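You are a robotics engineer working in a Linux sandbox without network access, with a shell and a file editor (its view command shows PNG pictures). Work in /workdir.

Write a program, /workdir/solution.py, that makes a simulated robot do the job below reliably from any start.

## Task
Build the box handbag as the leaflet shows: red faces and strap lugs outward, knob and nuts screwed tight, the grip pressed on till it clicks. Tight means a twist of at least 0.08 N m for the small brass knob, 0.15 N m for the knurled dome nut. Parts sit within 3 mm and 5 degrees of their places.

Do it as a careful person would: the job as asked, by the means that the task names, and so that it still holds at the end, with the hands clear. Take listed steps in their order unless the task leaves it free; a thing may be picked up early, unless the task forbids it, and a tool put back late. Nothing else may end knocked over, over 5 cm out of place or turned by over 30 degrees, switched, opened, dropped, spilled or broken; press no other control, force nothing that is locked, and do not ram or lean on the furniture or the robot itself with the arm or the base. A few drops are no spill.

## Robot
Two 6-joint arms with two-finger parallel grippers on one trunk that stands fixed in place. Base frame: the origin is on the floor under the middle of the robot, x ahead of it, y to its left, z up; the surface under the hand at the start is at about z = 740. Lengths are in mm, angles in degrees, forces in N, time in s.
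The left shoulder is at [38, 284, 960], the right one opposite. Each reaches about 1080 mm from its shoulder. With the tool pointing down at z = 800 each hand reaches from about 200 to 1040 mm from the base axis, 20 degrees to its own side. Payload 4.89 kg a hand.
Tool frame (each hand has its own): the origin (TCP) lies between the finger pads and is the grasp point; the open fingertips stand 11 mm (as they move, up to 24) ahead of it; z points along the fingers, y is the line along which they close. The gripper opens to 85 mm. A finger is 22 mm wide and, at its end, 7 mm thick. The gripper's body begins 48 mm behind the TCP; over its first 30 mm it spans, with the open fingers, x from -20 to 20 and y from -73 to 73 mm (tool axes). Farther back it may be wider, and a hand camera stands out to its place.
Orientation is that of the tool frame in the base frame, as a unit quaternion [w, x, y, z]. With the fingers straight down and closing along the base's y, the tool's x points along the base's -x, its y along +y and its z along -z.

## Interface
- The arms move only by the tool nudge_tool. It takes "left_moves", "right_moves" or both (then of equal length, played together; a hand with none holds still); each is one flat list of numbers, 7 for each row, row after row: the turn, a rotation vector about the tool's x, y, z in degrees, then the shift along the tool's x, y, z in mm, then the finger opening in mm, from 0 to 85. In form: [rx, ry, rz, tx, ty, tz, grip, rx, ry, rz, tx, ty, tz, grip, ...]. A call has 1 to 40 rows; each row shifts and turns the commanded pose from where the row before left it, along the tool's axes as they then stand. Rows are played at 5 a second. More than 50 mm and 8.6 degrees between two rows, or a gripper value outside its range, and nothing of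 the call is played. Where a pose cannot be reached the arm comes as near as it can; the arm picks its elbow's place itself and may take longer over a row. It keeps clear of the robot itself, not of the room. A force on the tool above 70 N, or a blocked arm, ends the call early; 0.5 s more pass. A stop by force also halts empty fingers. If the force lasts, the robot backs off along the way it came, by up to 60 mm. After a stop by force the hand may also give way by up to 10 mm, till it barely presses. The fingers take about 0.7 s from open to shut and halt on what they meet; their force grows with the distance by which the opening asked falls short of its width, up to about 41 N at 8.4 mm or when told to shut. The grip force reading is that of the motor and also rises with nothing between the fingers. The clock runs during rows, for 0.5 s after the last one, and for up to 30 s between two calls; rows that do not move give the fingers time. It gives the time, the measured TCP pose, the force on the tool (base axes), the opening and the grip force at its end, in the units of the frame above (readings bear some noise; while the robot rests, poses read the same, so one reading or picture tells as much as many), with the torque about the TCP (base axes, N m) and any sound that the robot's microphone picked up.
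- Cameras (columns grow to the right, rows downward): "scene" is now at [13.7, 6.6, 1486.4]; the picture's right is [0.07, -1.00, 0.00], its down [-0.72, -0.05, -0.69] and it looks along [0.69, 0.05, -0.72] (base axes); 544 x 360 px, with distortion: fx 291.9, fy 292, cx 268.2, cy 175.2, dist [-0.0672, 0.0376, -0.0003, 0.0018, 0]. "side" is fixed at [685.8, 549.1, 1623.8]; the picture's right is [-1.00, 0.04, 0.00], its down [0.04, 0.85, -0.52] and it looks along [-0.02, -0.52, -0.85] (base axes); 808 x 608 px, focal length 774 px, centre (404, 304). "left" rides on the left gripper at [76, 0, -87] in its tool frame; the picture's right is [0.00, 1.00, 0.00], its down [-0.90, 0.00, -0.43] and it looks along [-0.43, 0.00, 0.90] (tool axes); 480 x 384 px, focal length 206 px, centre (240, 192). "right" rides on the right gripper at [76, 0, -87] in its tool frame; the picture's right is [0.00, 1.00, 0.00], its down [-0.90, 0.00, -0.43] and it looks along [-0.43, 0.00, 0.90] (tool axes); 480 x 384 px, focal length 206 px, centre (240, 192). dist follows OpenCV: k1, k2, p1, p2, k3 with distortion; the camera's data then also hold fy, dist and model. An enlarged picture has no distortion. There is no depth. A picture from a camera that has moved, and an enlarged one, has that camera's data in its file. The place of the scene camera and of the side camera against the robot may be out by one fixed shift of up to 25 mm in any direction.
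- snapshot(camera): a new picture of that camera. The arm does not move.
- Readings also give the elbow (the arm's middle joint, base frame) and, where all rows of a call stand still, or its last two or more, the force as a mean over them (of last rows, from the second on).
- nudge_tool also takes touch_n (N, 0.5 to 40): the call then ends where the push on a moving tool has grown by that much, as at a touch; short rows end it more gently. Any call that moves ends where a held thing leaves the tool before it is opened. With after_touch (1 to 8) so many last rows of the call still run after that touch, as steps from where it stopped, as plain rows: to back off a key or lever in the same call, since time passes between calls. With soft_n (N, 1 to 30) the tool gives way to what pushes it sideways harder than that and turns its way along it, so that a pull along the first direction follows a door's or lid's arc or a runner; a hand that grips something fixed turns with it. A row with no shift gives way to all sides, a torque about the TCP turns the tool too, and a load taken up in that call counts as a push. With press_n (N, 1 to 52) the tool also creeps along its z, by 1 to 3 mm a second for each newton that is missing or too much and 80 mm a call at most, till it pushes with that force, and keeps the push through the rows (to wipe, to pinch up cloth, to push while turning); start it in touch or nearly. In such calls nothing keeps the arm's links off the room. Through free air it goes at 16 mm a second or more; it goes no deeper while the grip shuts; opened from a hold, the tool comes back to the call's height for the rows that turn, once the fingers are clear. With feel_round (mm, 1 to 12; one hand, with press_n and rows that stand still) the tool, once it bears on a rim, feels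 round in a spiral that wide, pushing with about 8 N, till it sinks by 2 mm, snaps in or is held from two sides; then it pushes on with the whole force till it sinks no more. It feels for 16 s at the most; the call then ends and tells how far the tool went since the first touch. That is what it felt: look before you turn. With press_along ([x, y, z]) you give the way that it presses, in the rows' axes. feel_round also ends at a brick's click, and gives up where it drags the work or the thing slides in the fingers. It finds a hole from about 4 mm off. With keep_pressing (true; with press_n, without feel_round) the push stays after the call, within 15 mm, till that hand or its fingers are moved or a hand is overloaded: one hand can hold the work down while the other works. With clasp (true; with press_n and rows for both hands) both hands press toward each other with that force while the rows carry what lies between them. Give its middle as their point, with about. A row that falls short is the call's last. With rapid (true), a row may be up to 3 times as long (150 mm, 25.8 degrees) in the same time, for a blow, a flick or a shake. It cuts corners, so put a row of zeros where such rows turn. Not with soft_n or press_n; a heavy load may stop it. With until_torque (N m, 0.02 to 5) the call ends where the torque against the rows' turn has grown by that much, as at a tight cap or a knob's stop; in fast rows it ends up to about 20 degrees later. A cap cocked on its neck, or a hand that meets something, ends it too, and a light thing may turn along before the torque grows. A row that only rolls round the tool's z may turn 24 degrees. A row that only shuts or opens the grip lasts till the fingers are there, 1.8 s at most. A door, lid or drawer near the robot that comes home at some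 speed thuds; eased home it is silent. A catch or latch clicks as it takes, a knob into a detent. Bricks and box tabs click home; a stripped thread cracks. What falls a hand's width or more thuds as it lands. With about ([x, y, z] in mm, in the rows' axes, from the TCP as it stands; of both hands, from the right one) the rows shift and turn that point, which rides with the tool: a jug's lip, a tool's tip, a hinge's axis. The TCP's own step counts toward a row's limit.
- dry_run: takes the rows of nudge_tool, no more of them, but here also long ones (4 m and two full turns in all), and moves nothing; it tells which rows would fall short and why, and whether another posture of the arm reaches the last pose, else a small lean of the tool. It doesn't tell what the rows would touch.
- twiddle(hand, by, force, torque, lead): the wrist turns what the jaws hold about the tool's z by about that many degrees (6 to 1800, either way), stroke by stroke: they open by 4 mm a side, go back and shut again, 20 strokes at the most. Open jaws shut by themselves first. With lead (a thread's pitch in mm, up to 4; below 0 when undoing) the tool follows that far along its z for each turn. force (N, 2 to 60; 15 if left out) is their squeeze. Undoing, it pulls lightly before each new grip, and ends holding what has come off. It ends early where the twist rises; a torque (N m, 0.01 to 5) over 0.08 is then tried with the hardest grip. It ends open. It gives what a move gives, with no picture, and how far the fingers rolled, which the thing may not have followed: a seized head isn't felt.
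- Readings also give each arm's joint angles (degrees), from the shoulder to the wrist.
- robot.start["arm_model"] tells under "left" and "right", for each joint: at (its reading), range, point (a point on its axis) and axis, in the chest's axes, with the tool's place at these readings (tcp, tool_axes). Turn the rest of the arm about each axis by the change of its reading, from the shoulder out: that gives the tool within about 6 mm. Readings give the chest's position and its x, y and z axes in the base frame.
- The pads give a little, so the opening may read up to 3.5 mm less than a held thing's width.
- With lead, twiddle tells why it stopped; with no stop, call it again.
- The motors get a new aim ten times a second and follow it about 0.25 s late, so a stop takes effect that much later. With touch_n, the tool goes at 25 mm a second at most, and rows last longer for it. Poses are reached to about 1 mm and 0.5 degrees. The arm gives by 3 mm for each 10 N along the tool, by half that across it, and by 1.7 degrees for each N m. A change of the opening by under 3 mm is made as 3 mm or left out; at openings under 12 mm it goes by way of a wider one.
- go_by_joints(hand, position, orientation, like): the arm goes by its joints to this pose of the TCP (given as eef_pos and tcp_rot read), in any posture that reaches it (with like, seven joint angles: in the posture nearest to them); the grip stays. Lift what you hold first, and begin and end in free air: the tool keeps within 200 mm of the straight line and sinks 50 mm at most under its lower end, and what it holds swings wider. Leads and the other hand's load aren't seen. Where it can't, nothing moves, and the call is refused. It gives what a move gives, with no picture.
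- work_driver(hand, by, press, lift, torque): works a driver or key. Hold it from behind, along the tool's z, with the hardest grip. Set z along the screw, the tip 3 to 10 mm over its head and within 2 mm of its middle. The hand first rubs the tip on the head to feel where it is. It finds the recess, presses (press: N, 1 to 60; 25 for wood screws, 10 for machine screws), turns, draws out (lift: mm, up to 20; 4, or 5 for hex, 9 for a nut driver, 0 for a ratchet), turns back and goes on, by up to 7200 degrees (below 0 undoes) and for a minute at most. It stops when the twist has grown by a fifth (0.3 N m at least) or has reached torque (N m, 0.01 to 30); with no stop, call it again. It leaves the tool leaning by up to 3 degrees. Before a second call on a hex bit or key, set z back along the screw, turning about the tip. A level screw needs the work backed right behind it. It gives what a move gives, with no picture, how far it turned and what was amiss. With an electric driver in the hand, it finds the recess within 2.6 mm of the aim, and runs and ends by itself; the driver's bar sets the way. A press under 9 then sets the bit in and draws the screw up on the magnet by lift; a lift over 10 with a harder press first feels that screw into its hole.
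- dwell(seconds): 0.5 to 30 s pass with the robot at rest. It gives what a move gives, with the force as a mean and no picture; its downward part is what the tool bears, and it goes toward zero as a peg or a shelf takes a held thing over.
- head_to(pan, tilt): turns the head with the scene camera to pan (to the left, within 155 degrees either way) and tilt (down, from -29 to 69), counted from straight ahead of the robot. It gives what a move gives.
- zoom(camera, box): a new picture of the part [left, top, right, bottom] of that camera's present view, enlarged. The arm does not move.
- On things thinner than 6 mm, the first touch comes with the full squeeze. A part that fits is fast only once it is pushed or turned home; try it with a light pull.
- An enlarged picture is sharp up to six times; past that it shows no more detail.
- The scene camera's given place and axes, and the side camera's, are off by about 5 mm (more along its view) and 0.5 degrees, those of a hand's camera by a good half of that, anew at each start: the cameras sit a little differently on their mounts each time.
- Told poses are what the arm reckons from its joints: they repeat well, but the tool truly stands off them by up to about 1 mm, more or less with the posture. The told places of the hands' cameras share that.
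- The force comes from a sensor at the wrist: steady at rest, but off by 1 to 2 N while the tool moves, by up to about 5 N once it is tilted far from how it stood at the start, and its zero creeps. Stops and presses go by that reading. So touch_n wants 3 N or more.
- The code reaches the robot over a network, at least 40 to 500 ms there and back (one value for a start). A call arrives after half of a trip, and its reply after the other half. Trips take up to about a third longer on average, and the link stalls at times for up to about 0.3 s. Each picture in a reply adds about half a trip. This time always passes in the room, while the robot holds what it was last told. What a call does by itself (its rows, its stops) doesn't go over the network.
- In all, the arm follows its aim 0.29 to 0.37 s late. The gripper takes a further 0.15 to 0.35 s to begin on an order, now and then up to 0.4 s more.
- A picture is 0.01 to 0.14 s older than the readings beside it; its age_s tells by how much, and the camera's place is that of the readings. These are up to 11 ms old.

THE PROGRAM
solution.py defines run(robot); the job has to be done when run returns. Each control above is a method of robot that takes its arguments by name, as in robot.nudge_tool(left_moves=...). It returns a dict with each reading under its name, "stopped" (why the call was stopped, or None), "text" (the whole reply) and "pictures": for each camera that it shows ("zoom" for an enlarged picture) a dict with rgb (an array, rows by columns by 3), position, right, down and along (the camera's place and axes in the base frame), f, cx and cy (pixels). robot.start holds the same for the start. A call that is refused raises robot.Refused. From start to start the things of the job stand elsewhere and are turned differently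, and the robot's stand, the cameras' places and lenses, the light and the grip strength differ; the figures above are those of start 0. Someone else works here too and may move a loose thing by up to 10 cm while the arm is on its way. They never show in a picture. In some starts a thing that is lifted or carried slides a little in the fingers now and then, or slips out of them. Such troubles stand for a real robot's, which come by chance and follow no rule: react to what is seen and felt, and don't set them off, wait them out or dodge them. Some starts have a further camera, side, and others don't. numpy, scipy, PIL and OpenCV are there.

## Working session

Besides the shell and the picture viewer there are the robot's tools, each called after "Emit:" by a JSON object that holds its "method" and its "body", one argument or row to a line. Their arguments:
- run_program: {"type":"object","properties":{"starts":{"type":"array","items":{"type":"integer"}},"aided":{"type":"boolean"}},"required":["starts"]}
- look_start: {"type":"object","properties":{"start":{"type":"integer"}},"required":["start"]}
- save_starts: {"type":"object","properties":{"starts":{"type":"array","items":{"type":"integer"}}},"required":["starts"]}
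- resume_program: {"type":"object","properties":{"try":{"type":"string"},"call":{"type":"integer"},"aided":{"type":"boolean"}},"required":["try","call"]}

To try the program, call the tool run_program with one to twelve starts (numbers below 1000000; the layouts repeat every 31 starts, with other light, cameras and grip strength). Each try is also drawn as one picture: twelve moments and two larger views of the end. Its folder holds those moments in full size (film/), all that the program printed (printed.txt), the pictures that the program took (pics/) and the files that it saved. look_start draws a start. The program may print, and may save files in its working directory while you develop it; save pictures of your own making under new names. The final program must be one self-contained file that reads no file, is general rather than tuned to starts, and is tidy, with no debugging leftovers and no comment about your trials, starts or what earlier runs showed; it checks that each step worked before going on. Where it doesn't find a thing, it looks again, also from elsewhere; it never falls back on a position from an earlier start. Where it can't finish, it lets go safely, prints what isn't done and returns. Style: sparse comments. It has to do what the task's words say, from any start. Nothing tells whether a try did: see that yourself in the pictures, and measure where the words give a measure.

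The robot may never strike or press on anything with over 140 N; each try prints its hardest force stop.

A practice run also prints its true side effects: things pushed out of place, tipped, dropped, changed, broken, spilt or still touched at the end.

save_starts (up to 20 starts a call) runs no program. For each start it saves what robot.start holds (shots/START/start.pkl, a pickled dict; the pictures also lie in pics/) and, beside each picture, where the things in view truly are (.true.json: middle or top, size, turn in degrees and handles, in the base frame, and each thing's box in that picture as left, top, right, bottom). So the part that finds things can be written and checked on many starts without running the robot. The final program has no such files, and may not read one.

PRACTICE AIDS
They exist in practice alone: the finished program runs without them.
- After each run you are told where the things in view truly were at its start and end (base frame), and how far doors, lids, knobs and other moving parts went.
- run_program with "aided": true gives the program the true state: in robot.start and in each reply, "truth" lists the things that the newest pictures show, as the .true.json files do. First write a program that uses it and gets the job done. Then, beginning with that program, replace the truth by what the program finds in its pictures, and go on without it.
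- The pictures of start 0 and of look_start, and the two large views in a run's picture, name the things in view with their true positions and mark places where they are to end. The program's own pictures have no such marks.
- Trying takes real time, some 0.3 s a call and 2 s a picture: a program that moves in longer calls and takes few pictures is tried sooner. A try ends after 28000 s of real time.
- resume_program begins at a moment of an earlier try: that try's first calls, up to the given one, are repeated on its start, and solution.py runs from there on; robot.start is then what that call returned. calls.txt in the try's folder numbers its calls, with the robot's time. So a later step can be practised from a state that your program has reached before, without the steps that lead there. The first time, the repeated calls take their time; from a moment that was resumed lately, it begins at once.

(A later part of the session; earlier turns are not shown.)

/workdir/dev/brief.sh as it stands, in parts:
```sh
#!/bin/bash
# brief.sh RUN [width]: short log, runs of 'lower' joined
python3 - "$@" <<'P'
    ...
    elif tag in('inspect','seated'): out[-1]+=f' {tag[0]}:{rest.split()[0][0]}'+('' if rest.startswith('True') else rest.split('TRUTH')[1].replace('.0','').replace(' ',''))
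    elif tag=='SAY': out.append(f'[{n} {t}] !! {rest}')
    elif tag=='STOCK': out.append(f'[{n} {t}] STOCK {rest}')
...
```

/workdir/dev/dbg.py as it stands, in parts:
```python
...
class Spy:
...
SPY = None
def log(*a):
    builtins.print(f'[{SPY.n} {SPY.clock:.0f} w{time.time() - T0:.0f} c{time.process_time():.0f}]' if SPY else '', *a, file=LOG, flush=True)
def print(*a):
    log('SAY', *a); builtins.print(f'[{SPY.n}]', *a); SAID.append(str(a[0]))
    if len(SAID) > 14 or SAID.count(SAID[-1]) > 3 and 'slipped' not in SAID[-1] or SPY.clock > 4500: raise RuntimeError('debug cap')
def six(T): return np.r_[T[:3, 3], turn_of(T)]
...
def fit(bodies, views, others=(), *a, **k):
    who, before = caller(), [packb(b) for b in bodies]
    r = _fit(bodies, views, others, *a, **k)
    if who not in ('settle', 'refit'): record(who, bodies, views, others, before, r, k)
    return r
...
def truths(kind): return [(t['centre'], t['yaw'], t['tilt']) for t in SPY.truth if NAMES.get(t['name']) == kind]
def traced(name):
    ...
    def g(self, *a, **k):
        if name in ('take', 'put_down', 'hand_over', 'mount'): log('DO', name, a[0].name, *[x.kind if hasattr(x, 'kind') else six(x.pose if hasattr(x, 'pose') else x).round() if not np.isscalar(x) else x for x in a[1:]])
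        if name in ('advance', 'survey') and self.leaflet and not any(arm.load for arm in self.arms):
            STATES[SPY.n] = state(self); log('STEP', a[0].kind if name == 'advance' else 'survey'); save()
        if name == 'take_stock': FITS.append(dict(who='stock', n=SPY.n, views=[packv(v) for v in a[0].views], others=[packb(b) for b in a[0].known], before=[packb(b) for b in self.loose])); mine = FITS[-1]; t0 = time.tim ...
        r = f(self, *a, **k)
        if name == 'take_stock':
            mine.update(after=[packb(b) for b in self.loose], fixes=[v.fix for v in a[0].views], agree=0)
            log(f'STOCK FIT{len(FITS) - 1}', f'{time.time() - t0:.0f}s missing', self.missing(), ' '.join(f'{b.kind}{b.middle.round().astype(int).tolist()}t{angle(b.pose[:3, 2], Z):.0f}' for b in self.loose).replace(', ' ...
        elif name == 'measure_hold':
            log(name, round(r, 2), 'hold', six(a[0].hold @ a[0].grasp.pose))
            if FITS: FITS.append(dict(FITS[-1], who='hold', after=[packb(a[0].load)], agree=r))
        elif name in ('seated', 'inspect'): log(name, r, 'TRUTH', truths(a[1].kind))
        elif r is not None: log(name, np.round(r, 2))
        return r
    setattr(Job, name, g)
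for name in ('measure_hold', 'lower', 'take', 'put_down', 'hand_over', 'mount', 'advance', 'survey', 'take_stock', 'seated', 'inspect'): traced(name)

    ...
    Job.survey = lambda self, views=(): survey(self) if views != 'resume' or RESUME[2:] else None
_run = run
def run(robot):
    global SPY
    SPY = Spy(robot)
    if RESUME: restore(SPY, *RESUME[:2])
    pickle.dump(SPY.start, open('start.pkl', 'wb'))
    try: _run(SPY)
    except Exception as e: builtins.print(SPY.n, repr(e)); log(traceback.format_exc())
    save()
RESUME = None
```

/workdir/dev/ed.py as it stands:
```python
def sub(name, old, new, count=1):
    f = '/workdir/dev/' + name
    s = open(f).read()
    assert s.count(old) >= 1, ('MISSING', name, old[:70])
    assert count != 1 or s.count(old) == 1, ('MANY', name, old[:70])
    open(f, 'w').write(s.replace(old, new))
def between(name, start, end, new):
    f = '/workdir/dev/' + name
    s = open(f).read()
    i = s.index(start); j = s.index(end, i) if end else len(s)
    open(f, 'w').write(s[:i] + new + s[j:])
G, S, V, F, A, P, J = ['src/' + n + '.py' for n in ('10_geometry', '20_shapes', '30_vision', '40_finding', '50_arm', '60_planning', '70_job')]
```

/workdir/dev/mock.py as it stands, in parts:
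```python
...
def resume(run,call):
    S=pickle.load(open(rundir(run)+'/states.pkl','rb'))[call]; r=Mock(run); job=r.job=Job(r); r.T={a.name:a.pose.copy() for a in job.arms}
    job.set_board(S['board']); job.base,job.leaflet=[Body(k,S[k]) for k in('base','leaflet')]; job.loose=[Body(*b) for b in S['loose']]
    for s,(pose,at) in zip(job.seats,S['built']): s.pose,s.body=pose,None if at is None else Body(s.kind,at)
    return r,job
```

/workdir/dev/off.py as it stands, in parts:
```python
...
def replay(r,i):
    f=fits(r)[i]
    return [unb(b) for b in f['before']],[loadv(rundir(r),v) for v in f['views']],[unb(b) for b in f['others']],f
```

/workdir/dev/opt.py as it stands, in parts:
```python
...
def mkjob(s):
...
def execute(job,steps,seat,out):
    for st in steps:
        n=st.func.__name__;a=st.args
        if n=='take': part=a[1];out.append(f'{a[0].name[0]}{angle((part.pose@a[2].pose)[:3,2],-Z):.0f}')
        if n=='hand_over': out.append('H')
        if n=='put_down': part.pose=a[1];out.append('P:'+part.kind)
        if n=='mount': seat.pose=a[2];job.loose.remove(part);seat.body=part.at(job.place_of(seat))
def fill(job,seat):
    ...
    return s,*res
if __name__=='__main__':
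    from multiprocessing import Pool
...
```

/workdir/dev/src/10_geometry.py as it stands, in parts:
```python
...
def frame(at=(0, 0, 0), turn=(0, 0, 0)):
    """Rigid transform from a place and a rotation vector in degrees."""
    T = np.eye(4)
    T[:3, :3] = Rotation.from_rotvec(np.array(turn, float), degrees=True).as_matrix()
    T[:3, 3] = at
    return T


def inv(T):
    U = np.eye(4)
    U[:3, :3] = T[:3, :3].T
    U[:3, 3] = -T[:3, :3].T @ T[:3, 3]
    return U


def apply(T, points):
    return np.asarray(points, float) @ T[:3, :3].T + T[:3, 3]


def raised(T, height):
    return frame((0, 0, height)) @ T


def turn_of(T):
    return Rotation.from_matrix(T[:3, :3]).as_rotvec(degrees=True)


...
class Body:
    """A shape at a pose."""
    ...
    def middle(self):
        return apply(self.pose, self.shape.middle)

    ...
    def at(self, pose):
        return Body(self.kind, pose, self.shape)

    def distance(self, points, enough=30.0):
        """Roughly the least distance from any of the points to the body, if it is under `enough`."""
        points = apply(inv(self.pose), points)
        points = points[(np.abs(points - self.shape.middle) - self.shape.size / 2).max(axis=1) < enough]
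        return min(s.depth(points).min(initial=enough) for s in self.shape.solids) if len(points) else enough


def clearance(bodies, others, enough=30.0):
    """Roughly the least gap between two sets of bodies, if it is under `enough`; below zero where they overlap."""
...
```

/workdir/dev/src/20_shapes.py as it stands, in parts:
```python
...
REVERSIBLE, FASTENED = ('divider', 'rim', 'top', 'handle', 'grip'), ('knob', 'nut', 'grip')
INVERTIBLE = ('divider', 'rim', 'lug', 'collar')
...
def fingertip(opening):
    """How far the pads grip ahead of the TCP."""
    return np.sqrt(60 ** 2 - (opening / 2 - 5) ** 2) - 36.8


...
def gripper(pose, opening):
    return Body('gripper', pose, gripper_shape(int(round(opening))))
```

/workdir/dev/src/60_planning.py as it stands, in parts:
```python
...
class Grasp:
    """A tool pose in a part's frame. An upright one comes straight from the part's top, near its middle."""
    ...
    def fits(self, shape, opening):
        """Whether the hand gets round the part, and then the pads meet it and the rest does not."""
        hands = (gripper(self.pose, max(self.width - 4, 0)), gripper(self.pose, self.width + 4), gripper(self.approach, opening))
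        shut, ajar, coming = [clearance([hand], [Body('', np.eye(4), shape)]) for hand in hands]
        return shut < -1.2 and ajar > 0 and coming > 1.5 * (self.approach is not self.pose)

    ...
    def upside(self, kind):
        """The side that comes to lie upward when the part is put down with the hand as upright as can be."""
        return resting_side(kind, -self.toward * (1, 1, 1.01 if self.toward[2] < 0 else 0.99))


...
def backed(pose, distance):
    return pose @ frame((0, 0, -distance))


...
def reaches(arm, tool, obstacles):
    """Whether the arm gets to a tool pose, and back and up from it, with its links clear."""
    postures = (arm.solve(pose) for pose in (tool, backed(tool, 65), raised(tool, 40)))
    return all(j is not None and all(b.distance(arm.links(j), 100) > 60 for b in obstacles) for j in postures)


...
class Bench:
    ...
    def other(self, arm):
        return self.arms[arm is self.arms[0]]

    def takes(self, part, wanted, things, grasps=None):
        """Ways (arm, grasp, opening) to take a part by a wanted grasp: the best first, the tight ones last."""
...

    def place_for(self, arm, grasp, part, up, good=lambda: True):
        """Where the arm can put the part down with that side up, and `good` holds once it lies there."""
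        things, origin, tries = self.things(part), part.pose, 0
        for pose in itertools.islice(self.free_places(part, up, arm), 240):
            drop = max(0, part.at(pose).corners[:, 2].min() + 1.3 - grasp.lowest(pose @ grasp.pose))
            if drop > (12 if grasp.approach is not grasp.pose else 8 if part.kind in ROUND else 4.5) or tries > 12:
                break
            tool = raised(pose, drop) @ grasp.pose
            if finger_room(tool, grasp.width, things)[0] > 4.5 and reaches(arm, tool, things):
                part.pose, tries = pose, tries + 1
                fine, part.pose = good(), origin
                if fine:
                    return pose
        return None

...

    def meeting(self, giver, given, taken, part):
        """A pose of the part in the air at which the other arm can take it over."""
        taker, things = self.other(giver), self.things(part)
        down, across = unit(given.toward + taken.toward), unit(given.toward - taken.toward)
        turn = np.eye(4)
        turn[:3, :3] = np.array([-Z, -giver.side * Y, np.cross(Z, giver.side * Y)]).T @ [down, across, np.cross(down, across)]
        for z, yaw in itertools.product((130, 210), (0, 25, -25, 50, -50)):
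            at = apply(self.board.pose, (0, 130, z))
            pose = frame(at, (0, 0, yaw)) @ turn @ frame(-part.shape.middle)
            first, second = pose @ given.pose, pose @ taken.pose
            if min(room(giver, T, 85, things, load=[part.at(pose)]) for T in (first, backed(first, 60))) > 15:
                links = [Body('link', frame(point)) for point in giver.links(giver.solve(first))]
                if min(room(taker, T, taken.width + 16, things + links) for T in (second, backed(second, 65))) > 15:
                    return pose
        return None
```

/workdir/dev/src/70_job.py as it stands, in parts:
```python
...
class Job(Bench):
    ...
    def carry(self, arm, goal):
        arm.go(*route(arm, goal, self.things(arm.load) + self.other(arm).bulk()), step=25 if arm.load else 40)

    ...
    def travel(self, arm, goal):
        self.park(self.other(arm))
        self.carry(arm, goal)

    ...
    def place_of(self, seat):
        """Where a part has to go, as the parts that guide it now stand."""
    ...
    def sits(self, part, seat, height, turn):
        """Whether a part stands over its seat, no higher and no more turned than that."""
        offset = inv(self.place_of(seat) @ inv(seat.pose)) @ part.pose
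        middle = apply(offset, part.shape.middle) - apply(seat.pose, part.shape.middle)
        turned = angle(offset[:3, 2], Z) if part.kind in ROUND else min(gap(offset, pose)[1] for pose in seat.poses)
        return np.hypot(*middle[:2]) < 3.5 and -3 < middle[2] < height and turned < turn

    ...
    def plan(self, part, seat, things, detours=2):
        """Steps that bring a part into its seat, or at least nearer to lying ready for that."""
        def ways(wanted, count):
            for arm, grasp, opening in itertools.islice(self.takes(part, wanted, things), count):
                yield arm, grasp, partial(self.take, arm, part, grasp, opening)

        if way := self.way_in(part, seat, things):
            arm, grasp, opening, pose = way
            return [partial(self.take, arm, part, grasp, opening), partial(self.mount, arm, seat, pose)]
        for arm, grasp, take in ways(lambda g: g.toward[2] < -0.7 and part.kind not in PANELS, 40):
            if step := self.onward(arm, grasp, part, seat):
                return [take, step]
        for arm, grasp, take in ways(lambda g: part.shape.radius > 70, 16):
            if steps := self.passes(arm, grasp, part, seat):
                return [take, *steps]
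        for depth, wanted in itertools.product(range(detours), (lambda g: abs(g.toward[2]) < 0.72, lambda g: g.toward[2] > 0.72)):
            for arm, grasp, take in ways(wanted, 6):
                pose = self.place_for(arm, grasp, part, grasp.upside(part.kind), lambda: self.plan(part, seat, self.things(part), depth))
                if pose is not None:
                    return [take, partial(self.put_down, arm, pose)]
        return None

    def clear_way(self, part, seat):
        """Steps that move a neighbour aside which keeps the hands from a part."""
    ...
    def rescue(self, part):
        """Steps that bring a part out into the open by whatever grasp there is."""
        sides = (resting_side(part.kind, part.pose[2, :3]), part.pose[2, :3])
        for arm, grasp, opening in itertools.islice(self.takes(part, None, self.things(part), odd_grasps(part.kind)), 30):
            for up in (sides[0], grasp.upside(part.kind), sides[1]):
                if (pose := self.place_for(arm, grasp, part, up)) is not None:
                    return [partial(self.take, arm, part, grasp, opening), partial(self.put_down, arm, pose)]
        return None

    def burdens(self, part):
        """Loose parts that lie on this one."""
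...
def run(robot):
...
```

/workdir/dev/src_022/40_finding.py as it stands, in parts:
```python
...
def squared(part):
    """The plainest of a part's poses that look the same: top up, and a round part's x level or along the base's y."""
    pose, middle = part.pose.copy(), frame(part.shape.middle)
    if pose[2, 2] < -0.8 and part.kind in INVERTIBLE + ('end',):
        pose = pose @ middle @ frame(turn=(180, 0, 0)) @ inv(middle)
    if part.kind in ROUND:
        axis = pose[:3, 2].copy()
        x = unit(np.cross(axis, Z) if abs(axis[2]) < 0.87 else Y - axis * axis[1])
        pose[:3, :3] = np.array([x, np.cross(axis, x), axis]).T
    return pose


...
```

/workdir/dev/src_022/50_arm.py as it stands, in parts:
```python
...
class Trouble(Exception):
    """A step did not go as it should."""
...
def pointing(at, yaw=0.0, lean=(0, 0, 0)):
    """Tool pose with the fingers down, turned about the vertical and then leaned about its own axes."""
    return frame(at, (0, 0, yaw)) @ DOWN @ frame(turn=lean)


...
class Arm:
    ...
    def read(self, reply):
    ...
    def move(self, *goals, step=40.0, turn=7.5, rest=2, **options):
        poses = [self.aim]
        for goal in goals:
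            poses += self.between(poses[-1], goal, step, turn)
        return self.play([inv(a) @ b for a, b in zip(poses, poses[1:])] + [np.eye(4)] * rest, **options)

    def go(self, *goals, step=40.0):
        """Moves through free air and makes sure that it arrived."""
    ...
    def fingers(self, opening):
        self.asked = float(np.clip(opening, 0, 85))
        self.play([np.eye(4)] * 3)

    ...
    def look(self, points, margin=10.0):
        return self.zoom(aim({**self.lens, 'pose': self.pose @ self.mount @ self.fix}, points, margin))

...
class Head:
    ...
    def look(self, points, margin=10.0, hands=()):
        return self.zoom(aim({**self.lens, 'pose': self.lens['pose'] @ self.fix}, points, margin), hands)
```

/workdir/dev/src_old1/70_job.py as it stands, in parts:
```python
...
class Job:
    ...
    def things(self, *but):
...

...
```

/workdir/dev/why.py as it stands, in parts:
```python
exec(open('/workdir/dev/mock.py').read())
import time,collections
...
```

```bash
cd /workdir; diff -rq dev/src dev/src_022; grep -n "def " dev/src/70_job.py; sed -n '/def verify/,/def count_in/p' dev/src/70_job.py
```

```text
Files dev/src/10_geometry.py and dev/src_022/10_geometry.py differ
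Files dev/src/20_shapes.py and dev/src_022/20_shapes.py differ
Files dev/src/30_vision.py and dev/src_022/30_vision.py differ
Files dev/src/60_planning.py and dev/src_022/60_planning.py differ
Files dev/src/70_job.py and dev/src_022/70_job.py differ
11:def refit(trial, views, others, axes):
15:def next_offset(misses):
25:    def __init__(self, robot):
31:    def carry(self, arm, goal):
34:    def park(self, arm):
39:    def park_both(self):
43:    def travel(self, arm, goal):
49:    def find_bag(self):
71:    def calibrate(self, arm, views):
89:    def calibrate_head(self):
98:    def bulk(self):
101:    def overview(self, arm, stations=STATIONS[0]):
112:    def head_views(self):
118:    def from_afar(self, points, margin, marks):
125:    def survey(self, views=()):
143:    def take_stock(self, finder):
164:    def inspect(self, arm, part, tool, opening):
182:    def measure_hold(self, arm, afar=None):
203:    def close_on(self, arm, part, grasp):
217:    def take(self, arm, part, grasp, opening, lift=30):
226:    def let_go(self, arm, gap=8):
230:    def put_down(self, arm, pose):
239:    def hand_over(self, giver, grasp, pose):
256:    def place_of(self, seat):
266:    def sight(self, arm, seat):
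278:    def aim_at(self, arm, seat):
290:    def lower(self, arm, pose, seat):
309:    def set_in(self, arm, seat):
329:    def twist(self, arm, turn, force):
335:    def screw(self, arm, seat):
354:    def snap(self, arm, seat):
356:        def press(forces):
373:    def fasten(self, arm, seat):
387:    def mount(self, arm, seat, pose):
392:    def verify(self, arm, seat, part):
413:    def seated(self, seat, part, views):
421:    def sits(self, part, seat, height, turn):
428:    def count_in(self, part, seat):
434:    def onward(self, arm, grasp, part, seat):
443:    def passes(self, arm, grasp, part, seat):
455:    def plan(self, part, seat, things, detours=2):
457:        def ways(wanted, count):
477:    def clear_way(self, part, seat):
487:    def rescue(self, part):
496:    def burdens(self, part):
501:    def refasten(self, part, seat):
510:    def advance(self, seat):
528:    def free_hands(self):
543:    def build(self):
566:def run(robot):
    def verify(self, arm, seat, part):
        """Looks whether a part sits, and where the bag now stands: the base has play in its jig, each part on its rods."""
        top = max(body.corners[:, 2].max() for body in self.bag + [part])
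        centre = self.base.pose[:3, 3] * (1, 1, 0) + (0, 0, top + 60)
        poses = [pointing(centre, yaw) @ frame((x, 0, 0)) for x in (-40, 0, 30) for yaw in (0, 180)]
        self.travel(arm, next((T for T in poses if room(arm, T, arm.opening, self.things()) > 12), arm.pose))
        views = [arm.look(apply(self.base.pose, box((x - 30, x + 30), (-30, 30), (80, ROD_TOP))), 5) for x in (-ROD_X, ROD_X)]
        views.append(arm.look(part.corners, 8))
        for guides in ([self.base, Body('tips', self.base.pose)], self.bag):
            marks, others = [b.at(b.pose) for b in guides], [b for b in self.bag if b not in guides] + [part]
            if fit(marks, views, others, search=3, reaches=(1.2, 0.7, 0.4, 0.3), spread=(2, 2, 0, 0, 0, 1)) > 0.55:
                motion = marks[0].pose @ inv(self.base.pose)
                for body in self.bag + [part]:
                    body.pose = rigid(motion @ body.pose)
                break
        afar = self.from_afar(np.vstack([part.corners, self.base.corners]), 10, self.bag)
        if not self.seated(seat, part, views + [afar]):
            raise Trouble(f'the {part.kind} does not sit in its place')
        for body in [part] + [s.body for s in self.seats if s.kind == 'end' and s.body and not self.seats[5].body]:
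            fit([body], views, self.things(), reaches=(1.2, 0.7, 0.4, 0.3), spread=(1, 1, 0, 0, 0, 2))

    def seated(self, seat, part, views):
        """Counts a part as built in if the views show it in its seat."""
        trials = [part.at(raised(self.place_of(seat), h)) for h in (0, 4, 8)]
        scores = [fit([b], views, self.things(part), reaches=(2, 1.2, 0.7, 0.5), spread=(2, 2, 2, 2, 2, 2)) for b in trials]
        if max(scores) > 0.4 and self.sits(trials[np.argmax(scores + np.array([0.08, 0, 0]))], seat, 2.8, 6) and seat.fast:
            self.count_in(part, seat)
        return bool(seat.body)

    def sits(self, part, seat, height, turn):
        """Whether a part stands over its seat, no higher and no more turned than that."""
        offset = inv(self.place_of(seat) @ inv(seat.pose)) @ part.pose
        middle = apply(offset, part.shape.middle) - apply(seat.pose, part.shape.middle)
        turned = angle(offset[:3, 2], Z) if part.kind in ROUND else min(gap(offset, pose)[1] for pose in seat.poses)
        return np.hypot(*middle[:2]) < 3.5 and -3 < middle[2] < height and turned < turn

    def count_in(self, part, seat):
```

```bash
cd /workdir; export OMP_NUM_THREADS=1 OPENBLAS_NUM_THREADS=1; grep -c "def straighten" dev/src/70_job.py; cat > dev/x.py <<'E'
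exec(open('/workdir/dev/ed.py').read())
sub(J,'''            fit([body], views, self.things(), reaches=(1.2, 0.7, 0.4, 0.3), spread=(1, 1, 0, 0, 0, 2))

''','''            fit([body], views, self.things(), reaches=(1.2, 0.7, 0.4, 0.3), spread=(1, 1, 0, 0, 0, 2))
        for lug in [s for s in self.seats if s.kind == 'lug' and s.body and abs(self.swing(s, views)[0]) > 2.2]:
            self.straighten(lug)

    def swing(self, seat, views):
        """By how much a lug has swung round on its rod, and by how much the rod appears shifted."""
        place = self.place_of(seat)
        trials = [seat.body.at(place @ frame(turn=(0, 0, yaw))) for yaw in (0, -10, 10, -22, 22, -36, 36)]
        scores = [fit([b], views, self.things(seat.body), reaches=(2.5, 1.5, 0.8, 0.5, 0.3), spread=(0.5, 0.5, 0, 0, 2, 8), axes=b.pose)
                  - 0.05 * (b is not trials[0]) for b in trials]
        pose = trials[np.argmax(scores)].pose
        return turn_of(inv(place) @ pose)[2], np.clip(pose[:3, 3] - place[:3, 3], -1.5, 1.5)

    def straighten(self, seat):
        """Turns a lug back into line by pinching its outer end."""
        tool = self.place_of(seat) @ Grasp(-Y, 22, np.array((24, 0, 2)), -Z, 5, 0).pose
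        arm = max(self.arms, key=lambda arm: (reaches(arm, tool, self.things()), arm.side * seat.pose[0, 3]))
        for _ in range(4):
            arm.asked = 56.0
            self.travel(arm, backed(tool, 65))
            turn, shift = self.swing(seat, [arm.look(seat.body.corners, 12)])
            if abs(turn) < 1.8:
                return
            arm.go(backed(frame(shift) @ tool, 40))
            if arm.move(frame(shift) @ tool, step=5, touch_n=5):
                arm.fingers(12)
                arm.fingers(34)
            arm.go(backed(arm.pose, 65), step=15)
        raise Trouble('a lug stands askew')

''')
sub(J,"and -3 < middle[2] < height and turned < turn","and -3 < middle[2] < height and turned < turn + 7 * (part.kind == 'lug')")
sub('dbg.py',"'seated', 'inspect'): traced(name)","'seated', 'inspect', 'swing', 'straighten', 'twist', 'rescue'): traced(name)")
sub('dbg.py',"        elif r is not None: log(name, np.round(r, 2))","        elif name == 'swing': log(name, round(r[0], 1), r[1], 'TRUTH', truths('lug'))\n        elif name in ('rescue', 'straighten'): log(name, bool(r))\n        elif r is not None: log(name, np.round(r, 2))")
sub('dbg.py',"if who not in ('settle', 'refit'):","if who not in ('settle', 'refit', 'swing'):")
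sub('brief.sh',"    elif tag=='SAY'","    elif tag=='twist': out[-1]+=f' t{float(rest):.1f}'\n    elif tag=='swing': out[-1]+=' y'+rest.split()[0]\n    elif tag in('straighten','rescue'): out[-1]+=' '+tag.upper()\n    elif tag=='SAY'")
E
python3 dev/x.py; cat > dev/x.py <<'E'
exec(open('/workdir/dev/mock.py').read())
import re
def one(run):
    Fs=fits(run); S=pickle.load(open(run+'/states.pkl','rb')); out=''
    for i,f in enumerate(Fs):
        if f['who']=='seated' and Fs[i-1]['who']!='seated' and f['before'][0][0] in('lug','collar','handle','nut','grip'):
            later=[k for k in sorted(S) if k>=f['n']]
            job=resume(run,later[0] if later else max(S))[1]; V=replay(run,i)[1][:3]
            out+=f" {f['before'][0][0]}:"+','.join(f'{job.swing(s,V)[0]:.1f}' for s in job.seats if s.kind=='lug' and s.body)
    return run[14:]+out
if __name__=='__main__':
    from multiprocessing import Pool
    for r in Pool(2).imap(one,[f'/workdir/runs/022_start{s}' for s in (1,2,6,8,10,13)]): print(r,flush=True)
E
time python3 dev/x.py
```

```text
0
022_start1 lug:0.2 lug:-0.1,0.3 collar:0.2,0.5 collar:0.1,0.4 handle:0.8,-0.4 nut:3.8,4.6 nut:3.4,7.0 grip:3.7,8.0
022_start2 lug:0.4 lug:0.1,0.1 collar:0.4,0.3 collar:0.0,0.3 handle:0.8,-0.2 nut:0.8,0.5 nut:0.2,-0.1 grip:0.2,-0.0
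022_start6 lug:0.2 lug:0.0 collar:-8.6,4.1 collar:-8.8,3.7 handle:-7.9,3.2 nut:-2.1,0.9 nut:-2.7,0.1 grip:-2.8,0.0
022_start8 lug:0.7 lug:-1.0,0.2 collar:-1.1,0.0 collar:-1.2,-0.3 handle:-0.7,-0.7 nut:0.7,-0.5 nut:-1.1,-1.0 grip:0.4,-0.7
022_start10 lug:0.2 lug:0.0,-0.1 collar:0.1,0.2 collar:0.1,-0.2 handle:0.5,-0.2 nut:-6.4,2.9 nut:-5.8,3.9 nut:-6.6,2.6 grip:-6.4,2.8
022_start13 lug:0.2 lug:-0.2,-0.2 collar:0.3,0.2 collar:-0.0,-0.1 handle:-0.2,0.8 nut:0.5,0.5 nut:-3.6,4.2 grip:-0.3,1.9
real	0m15.036s
user	0m27.048s
sys	0m0.398s
```

```bash
cd /workdir; export OMP_NUM_THREADS=1 OPENBLAS_NUM_THREADS=1; cat > dev/drop.py <<'E'
"""drops my own models of the parts among my own model of the scene, then asks the planner"""
exec(open('/workdir/dev/opt.py').read().split("if __name__")[0])
import mujoco
def simulate(part,things,rng):
    assets,geoms=[],[]
    def mesh(P):
        assets.append(f'<mesh name="m{len(assets)}" vertex="{" ".join(f"{v/1000:.6f}" for v in P.ravel())}"/>'); return f'<geom type="mesh" mesh="m{len(assets)-1}"/>'
    for b in things:
        if b.kind in('walls',): continue
        if b.kind not in('table','board') and np.linalg.norm((b.middle-part.middle)[:2])>b.shape.radius+part.shape.radius+200: continue
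        geoms+=[mesh(apply(b.pose,s.points)) for s in b.shape.solids]
    own=[mesh(s.points) for s in part.shape.solids]
    q=Rotation.from_matrix(part.pose[:3,:3]).as_quat()
    xml=f'<mujoco><option timestep="0.0007"/><default><geom friction="0.6 0.004 0.0004" condim="6" solref="0.004 1" density="2000"/></default><asset>{"".join(assets)}</asset><worldbody>{"".join(geoms)}<body pos="{" ".join(map(str,part.pose[:3,3]/1000))}" quat="{q[3]} {q[0]} {q[1]} {q[2]}"><freejoint/>{"".join(own)}</body></worldbody></mujoco>'
    m=mujoco.MjModel.from_xml_string(xml); d=mujoco.MjData(m)
    d.qvel[:3]=rng.normal(size=3)*.05; d.qvel[3:]=rng.normal(size=3)*2.5
    mujoco.mj_step(m,d,3500)
    w,x,y,z=d.qpos[3:]; return frame(d.qpos[:3]*1000,Rotation.from_quat([x,y,z,w]).as_rotvec(degrees=True))
def setup(k,s):
    rng=np.random.default_rng(1000*k+s); job,T=mkjob(s%20)
    for seat in job.seats[:k]:
        p=next((p for p in job.loose if p.kind==seat.kind),None)
        if p: job.loose.remove(p)
        seat.body=Body(seat.kind,job.place_of(seat))
    seat=job.seats[k]; parts=[p for p in job.loose if p.kind==seat.kind]
    if not parts: return None,None,None
    for p in parts[1:]: job.loose.remove(p)
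    part=parts[0]; over=raised(job.place_of(seat),seat.entry+22)
    for _ in range(50):
        t=min(1,rng.uniform(0.15,1.5)); a=part.pose[:3,3]+(0,0,40)
        pose=frame(a+(over[:3,3]-a)*t+rng.normal(size=3)*(18,18,3),turn_of(over if t>.6 else part.pose))
        if clearance([part.at(pose)],job.things(part))>3: break
    part.pose=pose; part.pose=simulate(part,job.things(part),rng); part.pose=squared(part)
    return job,seat,part
def case(a):
    job,seat,part=setup(*a)
    if not job: return (a,'none')
    at=apply(inv(job.board.pose),part.middle).round(); up=part.pose[2,:3].round(1)
    if at[2]<-20: return (a,seat.kind,'OFF')
    if job.sits(part,seat,seat.entry+2 if seat.kind in FASTENED else 2,20 if seat.kind in FASTENED else 5): return (a,seat.kind,'sits')
    out,t=fill(job,seat)
    return a,seat.kind,at,up,' '.join(out).split('[')[0],f'{t:.0f}s'
if __name__=='__main__':
    from multiprocessing import Pool
    ks=eval(sys.argv[1]); ss=eval(sys.argv[2])
    for r in Pool(2).imap(case,[(k,s) for k in ks for s in ss]): print(*r,flush=True)
E
timeout 570 python3 dev/drop.py "(1,2,4,5,6,7,9,11,12,14,15)" "range(8)" > /tmp/drop1.txt 2>&1; cat /tmp/drop1.txt
```

```text
(1, 0) end [-62.  86.  18.] [-1.   0.   0.2] r34 P:end r0 1s
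(1, 1) end [-110.   78.   10.] [1. 0. 0.] r45 P:end r0 1s
(1, 2) end [-69. -30.  31.] [-1.  -0.2 -0.1] r23 P:end l45 P:end l0 4s
(1, 3) end [-87. 103.  21.] [-0.9 -0.3 -0.1] r26 P:end r45 P:end r0 1s
(1, 4) end [  -2. -152.   36.] [0.  0.2 1. ] r10 0s
(1, 5) end [-33. 166.  10.] [ 1. -0.  0.] r45 P:end l0 0s
(1, 6) end [34. 62. 40.] [ 0.  -0.9  0.3] l18 P:end l45 P:end l0 2s
(1, 7) end OFF
(2, 0) divider [  8. -12.  93.] [0.5 0.1 0.8] r33 0s
(2, 1) divider [178. -24.  49.] [ 0.  -0.4  0.9] l23 0s
(2, 2) divider [-18.  22.  23.] [ 0.  1. -0.] r30 H 1s
(2, 3) divider [194. -30.  19.] [-0. -1.  0.] R l0 P:divider l0 H 8s
(2, 4) divider [  5. -12. 101.] [0.4 0.1 0.9] r24 0s
(2, 5) divider [ 40. -59.  14.] [-0.   1.  -0.3] r21 H 1s
(2, 6) divider [-6. 25. 93.] [-0.5 -0.1  0.8] r32 0s
```

```bash
cd /workdir; export OMP_NUM_THREADS=1 OPENBLAS_NUM_THREADS=1; cat > dev/x.py <<'E'
exec(open('/workdir/dev/drop.py').read().split("if __name__=='__main__':\n    from multiprocessing import Pool\n    ks")[0])
import faulthandler; faulthandler.dump_traceback_later(40,exit=True)
job,seat,part=setup(2,7); print(apply(inv(job.board.pose),part.middle),part.pose[2,:3],flush=True)
print(fill(job,seat))
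E
python3 dev/x.py 2>&1 | cut -c1-150
```

```text
[-52.25 -78.81  25.61] [ 0.    0.7  -0.71]
Timeout (0:00:40)!
Thread 0x00007f53f0eb3780 (most recent call first):
  File "/workdir/dev/src/50_arm.py", line 96 in solve
  File "/workdir/dev/src/60_planning.py", line 132 in <genexpr>
  File "/workdir/dev/src/60_planning.py", line 133 in <genexpr>
  File "/workdir/dev/src/60_planning.py", line 133 in reaches
  File "/workdir/dev/src/60_planning.py", line 233 in takes
  File "/workdir/dev/src/70_job.py", line 486 in ways
  File "/workdir/dev/src/70_job.py", line 495 in plan
  File "/workdir/dev/src/70_job.py", line 500 in <lambda>
  File "/workdir/dev/src/60_planning.py", line 287 in place_for
  File "/workdir/dev/src/70_job.py", line 500 in plan
  File "/workdir/dev/src/70_job.py", line 500 in <lambda>
  File "/workdir/dev/src/60_planning.py", line 287 in place_for
  File "/workdir/dev/src/70_job.py", line 500 in plan
  File "<string>", line 33 in <genexpr>
  File "<string>", line 34 in fill
  File "/workdir/dev/x.py", line 4 in <module>
```

```bash
cd /workdir; export OMP_NUM_THREADS=1 OPENBLAS_NUM_THREADS=1; cat > dev/x.py <<'E'
exec(open('/workdir/dev/ed.py').read())
sub(F,"    if pose[2, 2] < -0.8 and part.kind in INVERTIBLE + ('end',):","    if pose[2, 2] < -0.3 and part.kind in INVERTIBLE or pose[2, 2] < -0.8 and part.kind == 'end':")
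sub(P,"def place_for(self, arm, grasp, part, up, good=lambda: True):","def place_for(self, arm, grasp, part, up, good=lambda: True, tries=12):")
sub(P,"things, origin, tries = self.things(part), part.pose, 0","things, origin = self.things(part), part.pose")
sub(P,"or tries > 12:","or not tries:")
sub(P,"part.pose, tries = pose, tries + 1","part.pose, tries = pose, tries - 1")
between(J,"        for depth, wanted in itertools.product(range(detours)","    def clear_way(",'''        for depth, wanted in itertools.product(range(detours), (lambda g: abs(g.toward[2]) < 0.72, lambda g: g.toward[2] > 0.72)):
            for arm, grasp, take in ways(wanted, 2 * detours):
                ahead = partial(self.plan, part, seat, self.things(part), depth)
                if (pose := self.place_for(arm, grasp, part, grasp.upside(part.kind), ahead, 3 - depth)) is not None:
                    return [take, partial(self.put_down, arm, pose)]
        return None

''')
sub('drop.py',"    out,t=fill(job,seat)\n","    import signal\n    def late(*_): raise TimeoutError\n    signal.signal(signal.SIGALRM,late); signal.alarm(150)\n    try: out,t=fill(job,seat)\n    except TimeoutError: out,t=['TIMEOUT'],150\n    signal.alarm(0)\n")
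E
python3 dev/x.py; timeout 575 python3 dev/drop.py "(4,5,6,7,9,11,12,14,15)" "range(8)" > /tmp/drop1.txt 2>&1; cat /tmp/drop1.txt
```

```text
(4, 0) pocket [ 42. -63.  14.] [0.  1.  0.3] R l15 P:pocket l0 H 7s
(4, 1) pocket [164. -33.  15.] [-0.1  1.  -0.1] l8 H 0s
(4, 2) pocket [-26. -86.  15.] [-0. -1. -0.] r0 H 0s
(4, 3) pocket [188. -30.  19.] [-0.1  1.   0. ] l4 H 0s
(4, 4) pocket [ 180. -134.    0.] [ 0.  -1.  -0.2] l9 H 0s
(4, 5) pocket [ -6. -23.  67.] [-0.6  0.6  0.5] l32 H 1s
(4, 6) pocket [ 99. -91.  11.] [-0.1 -1.  -0. ] r7 H 0s
(4, 7) pocket [ 55. -47.  38.] [-0.   0.2  1. ] r10 0s
(5, 0) rim [-254.  -27.   10.] [0.  0.1 1. ] r8 0s
(5, 1) rim [-176.  -55.   12.] [0.1 0.  1. ] r4 0s
(5, 2) rim [-89. -65.  12.] [ 0.1 -0.1  1. ] r28 P:rim r0 3s
(5, 3) rim [-111.  -89.    9.] [-0. -0.  1.] r3 0s
(5, 4) rim [-209.  -65.   10.] [-0.1 -0.   1. ] r3 0s
(5, 5) rim [ 14. -12. 121.] [0.2 0.  1. ] l11 0s
(5, 6) rim [53. 92. 14.] [-0.1  0.2  1. ] r21 P:rim r0 2s
(5, 7) rim [-46.  -1. 125.] [-0.2  0.   1. ] r14 0s
(6, 0) top [ 12. -60.   9.] [-0.  -0.3 -1. ] R FAIL 12s
(6, 1) top [-189.  -14.   13.] [0.  0.3 1. ] r16 0s
(6, 2) top [  4.  -9. 115.] [ 0. -0.  1.] l0 0s
(6, 3) top [-10.  -1. 115.] [-0. -0.  1.] l0 0s
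(6, 4) top [-196.   31.    9.] [-0.  0.  1.] r0 0s
(6, 5) top [ -4. -24. 115.] [0. 0. 1.] r0 0s
(6, 6) top [-193.   14.    9.] [-0.  0.  1.] r0 0s
(6, 7) top [-19. -65.   9.] [ 0.  -0.3 -0.9] R FAIL 12s
(7, 0) knob [ 4. 55.  8.] [-0.  0. -1.] l45 P:knob l45 P:knob l0 2s
(7, 1) knob [ 24. -18. 120.] [-0.  0.  1.] r0 2s
(7, 2) knob [-4. 98.  8.] [0. 0. 1.] r0 1s
(7, 3) knob [ 15.  -2. 120.] [0. 0. 1.] l0 2s
(7, 4) knob [ 18.  13. 120.] [-0.  0.  1.] r0 2s
(7, 5) knob [84. 83.  8.] [ 0.  0. -1.] l45 P:knob l45 P:knob l0 1s
(7, 6) knob [-18.  54.   9.] [ 0. -1. -0.] l15 P:knob l45 P:knob l0 1s
(7, 7) knob [-19. 100.   9.] [ 0. -1. -0.] r0 P:grip r0 P:knob r45 P:knob r0 8s
(9, 0) lug [-78.  70.   2.] [0. 0. 1.] r15 P:lug r0 1s
(9, 1) lug [-135.   90.    2.] [ 0. -0.  1.] r0 0s
(9, 2) lug [-119.  -57.    2.] [0. 0. 1.] r0 0s
(9, 3) lug [-74.   2. 125.] [0.6 0.  0.8] l38 0s
(9, 4) lug [-72.  77.   1.] [-0.  0.  1.] r15 P:lug r0 2s
(9, 5) lug [-80.  93.   2.] [0. 0. 1.] r15 P:lug r0 1s
(9, 6) lug [-97.  90.   2.] [-0. -0.  1.] r15 P:lug r0 1s
(9, 7) lug [-141.   -3.    2.] [-0. -0.  1.] r15 P:lug r0 1s
(11, 0) collar [-79.  -9. 116.] [ 0.1 -0.   1. ] r7 2s
(11, 1) collar [-96.  23. 111.] [ 0. -0.  1.] r0 2s
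(11, 2) collar [-123.   26.    5.] [-0. -0.  1.] r30 P:collar r0 6s
(11, 3) collar [-118.   45.    9.] [ 0. -1.  0.] r45 P:collar r0 0s
(11, 4) collar [-60.  -3. 117.] [-0.  0.  1.] r0 1s
(11, 5) collar [ -31. -131.   -0.] [ 0. -1. -0.] R r14 P:collar r45 P:collar r0 9s
(11, 6) collar [ 51. -66.   5.] [-0. -0.  1.] r15 P:collar l0 3s
(11, 7) collar [-25. 171.   5.] [ 0. -0.  1.] r0 1s
(12, 0) handle [-3. 90.  7.] [-0.   1.  -0.1] R r7 P:handle r0 H P:handle r0 9s
(12, 1) handle [-97.  60.  24.] [0.  0.9 0.5] r30 H P:handle l0 2s
(12, 2) handle [-209.  116.    7.] [-0.   1.  -0.1] R r7 P:handle r0 H P:handle r0 3s
(12, 3) handle [-162.   44.    7.] [ 0.  -1.  -0.1] R r10 P:handle r0 H P:handle r0 5s
(12, 4) handle [-22. 103.  15.] [ 0.  -1.   0.2] r11 H P:handle l0 2s
(12, 5) handle [-141.   33.   31.] [0.  0.6 0.8] R r44 P:handle r0 13s
(12, 6) handle [-116.   81.   10.] [ 0.1  1.  -0.2] R r11 P:handle r0 H P:handle r0 8s
(12, 7) handle [ 19. 103.  15.] [-0.1  0.9 -0.3] R r16 P:handle r0 H P:handle r0 7s
(14, 0) nut [-79.  82.  10.] [ 0. -1. -0.] l15 P:nut r45 P:nut r0 2s
(14, 1) nut [-123.   57.   10.] [-0.  0.  1.] r15 P:nut r0 2s
(14, 2) nut [-202.  -62.   10.] [-0. -0.  1.] r0 0s
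(14, 3) nut [-17. -61.  10.] [-0. -0.  1.] l15 P:nut l0 3s
(14, 4) nut [-207.   44.   10.] [-0.1 -0.1 -1. ] r38 P:nut r45 P:nut r0 2s
(14, 5) nut [-80.  94.  10.] [ 0. -1. -0.] r21 P:nut r45 P:nut r0 2s
(14, 6) nut [-155.  -85.   10.] [ 0.  -0.1 -1. ] r46 P:nut r45 P:nut r0 3s
(14, 7) nut [-94.  74.  10.] [0. 0. 1.] r0 1s
(15, 0) grip [ 8. 87.  9.] [0. 1. 0.] l45 P:grip l0 0s
(15, 1) grip [  96. -175.    0.] [ 0. -1.  0.] R l3 P:grip l0 P:grip l45 P:grip l0 3s
(15, 2) grip [  5. 119.   9.] [-0. -1.  0.] l0 P:grip l45 P:grip l0 1s
(15, 3) grip [-13.  84.   8.] [-0. -0. -1.] l45 P:grip l45 P:grip l0 2s
(15, 4) grip [23. 79.  8.] [-0. -0.  1.] r15 P:grip r0 1s
(15, 5) grip [-29. 101.   9.] [ 0. -1.  0.] r45 P:grip l0 0s
(15, 6) grip [-10.  68.   9.] [ 0. -1.  0.] r45 P:grip r45 P:grip r0 2s
(15, 7) grip [40. 62.  8.] [-0.  0.  1.] l30 P:grip l0 1s
```

```bash
cd /workdir; export OMP_NUM_THREADS=1 OPENBLAS_NUM_THREADS=1; cat > dev/x.py <<'E'
exec(open('/workdir/dev/ed.py').read())
sub(P,'''    def meeting(self''','''    def pushes(self, part):
        """Ways (arm, tool pose, shift) to push a part with the shut fingers to where it can be taken."""
        things, random = self.things(part), np.random.default_rng()
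        points, normals = apply(part.pose, part.shape.face), part.shape.normal @ part.pose[:3, :3].T
        least = min(clearance([part], things), 0) - 1.5
        for length, heading in itertools.product((45, 90, 135), random.permutation(24) * 15):
            ahead = frame(turn=(0, 0, heading))[:3, :3] @ self.board.pose[:3, 0]
            moved = [part.at(frame(d * ahead) @ part.pose) for d in range(15, length + 1, 15)]
            rear = points[normals @ ahead < -0.5]
            if len(rear) and clearance(moved, things) > least and moved[-1].middle[0] < 850 and any(self.takes(moved[-1], None, things)):
                for point, lean in zip(random.choice(rear, 150), np.linspace(0, 40, 150)):
                    tool = pointing(point - 18 * ahead - 3 * Z, random.uniform(0, 360), (*random.uniform(-lean, lean, 2), 0))
                    tool = backed(tool, fingertip(0))
                    if (clearance([gripper(backed(tool, d), 0) for d in (0, 25, 60)], things + [part]) > 1.5
                            and clearance([gripper(frame(d * ahead) @ tool, 0) for d in range(0, length + 11, 15)], things) > 1.5):
                        yield from ((arm, tool, (length + 10) * ahead) for arm in self.arms
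                                    if all(reaches(arm, frame(d * ahead) @ tool, things) for d in (0, length + 10)))

    def meeting(self''')
sub(J,'''    def hand_over(self''','''    def push(self, arm, tool, shift):
        arm.asked = 0.0
        self.travel(arm, backed(tool, 65))
        arm.go(backed(tool, 30))
        if arm.move(tool, step=5, touch_n=5):
            arm.move(frame(shift) @ tool, step=4, touch_n=8)
        arm.go(backed(arm.pose, 65), step=15)

    def hand_over(self''')
sub(J,'''                    return [partial(self.take, arm, part, grasp, opening), partial(self.put_down, arm, pose)]
        return None

    def burdens(self''','''                    return [partial(self.take, arm, part, grasp, opening), partial(self.put_down, arm, pose)]
        return next(([partial(self.push, *way), self.survey] for way in self.pushes(part)), None)

    def burdens(self''')
sub(J,'''by whatever grasp there is."""''','''by whatever grasp there is, or else by pushing."""''')
sub('opt.py',"        n=st.func.__name__;a=st.args\n","        if not hasattr(st,'func'): continue\n        n=st.func.__name__;a=st.args\n        if n=='push':\n            part=min(job.loose,key=lambda p:p.distance(a[1][None,:3,3],300));part.pose=frame(a[2]*(1-10/np.linalg.norm(a[2])))@part.pose;out.append(f'PUSH{a[2][:2].round()}'.replace('[','(').replace(']',')'))\n")
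sub('dbg.py',"'put_down', 'hand_over', 'mount'): log(","'put_down', 'hand_over', 'mount', 'push'): log(")
sub('dbg.py',"six(x.pose if hasattr(x, 'pose') else x).round() if not np.isscalar(x) else x for","six(x.pose if hasattr(x, 'pose') else x).round() if hasattr(x, 'pose') or np.ndim(x) == 2 else x for")
sub('dbg.py',"'twist', 'rescue'): traced","'twist', 'rescue', 'push'): traced")
sub('dbg.py',"_run = run\n",'''DROPS, _mount = [], Job.mount
def mount(self, arm, seat, pose):
    for k, (kind, share) in enumerate(DROPS):
        if kind == seat.kind:
            del DROPS[k]
            seat.pose = pose
            over = raised(self.place_of(seat), seat.entry + 22) @ inv(arm.hold)
            self.carry(arm, frame(share) @ over)
            log('SAY practice drop', kind); arm.fingers(arm.grasp.width + 14)
            arm.load.lost, arm.load = True, None
            raise Trouble(f'the {kind} slipped (practice)')
    _mount(self, arm, seat, pose)
Job.mount = mount
def which(start):
    for s in PRACTICE:
        try: other = pickle.load(open(f'/workdir/shots/{s}/start.pkl', 'rb'))
        except OSError: continue
        if np.allclose(other['right_eef_pos'] + other['left_eef_pos'], start['right_eef_pos'] + start['left_eef_pos'], atol=0.5): return s
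_run = run
''')
sub('dbg.py',"    pickle.dump(SPY.start,","    DROPS.extend(PRACTICE.get(which(SPY.start), [])); log('DROPS', DROPS)\n    pickle.dump(SPY.start,")
sub('dbg.py',"RESUME = None","PRACTICE = {7: [('divider', (-60, 40, 0))], 9: [('badge', (-45, 0, 0))], 11: [('handle', (-60, -30, 0))], 12: [('top', (45, 0, 0))], 14: [('pocket', (50, 60, 0)), ('handle', (-45, 0, 0))], 15: [('end', (-45, 0, 0)), ('grip', (-45, 0, 0))]}\nRESUME = None")
sub('dbg.py',"len(SAID) > 14","len(SAID) > 18")
E
python3 dev/x.py; ls shots; timeout 500 python3 dev/drop.py "(6,)" "(0,7,8,9,10,11,12,13,14,15)"; python3 - <<'E'
import pickle
for s in range(20):
    d=pickle.load(open(f'/workdir/shots/{s}/start.pkl','rb')); print(s,d['right_eef_pos'],d['left_eef_pos'],type(d['left_eef_pos']))
E
```

```text
0
1
10
11
12
13
14
15
16
17
18
19
2
3
4
5
6
7
8
9
(6, 0) top [ 12. -60.   9.] [-0.  -0.3 -1. ] R PUSH(  0. 100.) l16 H P:top r0 25s
(6, 7) top [-19. -65.   9.] [ 0.  -0.3 -0.9] R PUSH(28. 48.) r19 H P:top l0 22s
(6, 8) top [ 12.   9. 115.] [ 0. -0.  1.] l0 0s
(6, 9) top [ -3. -76.  12.] [-0.1 -0.3 -1. ] r20 H P:top l0 6s
(6, 10) top [-188.   10.    9.] [ 0. -0.  1.] r0 1s
(6, 11) top [ -4.  20. 115.] [ 0. -0.  1.] r0 0s
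(6, 12) top [ -4.  11. 115.] [-0. -0.  1.] r0 0s
(6, 13) top [-219.   49.    9.] [0. 0. 1.] r0 1s
(6, 14) top [  6.   7. 115.] [-0. -0.  1.] r0 0s
(6, 15) top [-173.   16.   15.] [-0.1  0.   1. ] r5 0s
0 [610.6, -226.8, 1054.3] [519.9, 209.8, 1074.9] <class 'list'>
1 [551.1, -248.4, 1054.0] [567.3, 244.5, 1050.0] <class 'list'>
2 [650.7, -254.2, 1036.0] [620.2, 224.0, 1004.4] <class 'list'>
3 [525.6, -194.5, 1041.7] [626.4, 354.5, 1099.8] <class 'list'>
4 [674.5, -402.3, 1089.9] [598.8, 142.1, 1047.2] <class 'list'>
5 [540.8, -146.7, 1029.0] [525.1, 196.5, 1022.3] <class 'list'>
6 [550.9, -309.8, 1102.7] [540.3, 149.6, 1068.9] <class 'list'>
7 [650.3, -405.3, 1040.1] [524.9, 197.4, 1060.8] <class 'list'>
8 [615.0, -236.0, 1051.2] [514.9, 221.5, 1100.4] <class 'list'>
9 [667.6, -342.9, 1040.8] [528.3, 187.9, 1074.7] <class 'list'>
10 [643.5, -320.4, 1040.4] [682.6, 388.1, 1071.8] <class 'list'>
11 [634.9, -208.5, 1096.9] [592.5, 230.5, 1032.4] <class 'list'>
12 [626.4, -414.9, 1056.1] [546.7, 122.8, 1075.0] <class 'list'>
13 [651.5, -235.2, 1066.8] [618.1, 309.5, 996.7] <class 'list'>
14 [550.4, -269.7, 1019.0] [650.3, 153.0, 1002.8] <class 'list'>
15 [601.3, -296.2, 1084.8] [594.0, 287.1, 1024.3] <class 'list'>
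16 [642.5, -295.7, 1039.5] [566.5, 180.3, 1066.5] <class 'list'>
17 [545.4, -130.0, 1096.9] [642.1, 345.2, 1020.0] <class 'list'>
18 [711.2, -356.9, 1001.1] [537.2, 161.5, 996.5] <class 'list'>
19 [609.2, -302.7, 1069.8] [622.6, 348.4, 1039.3] <class 'list'>
```

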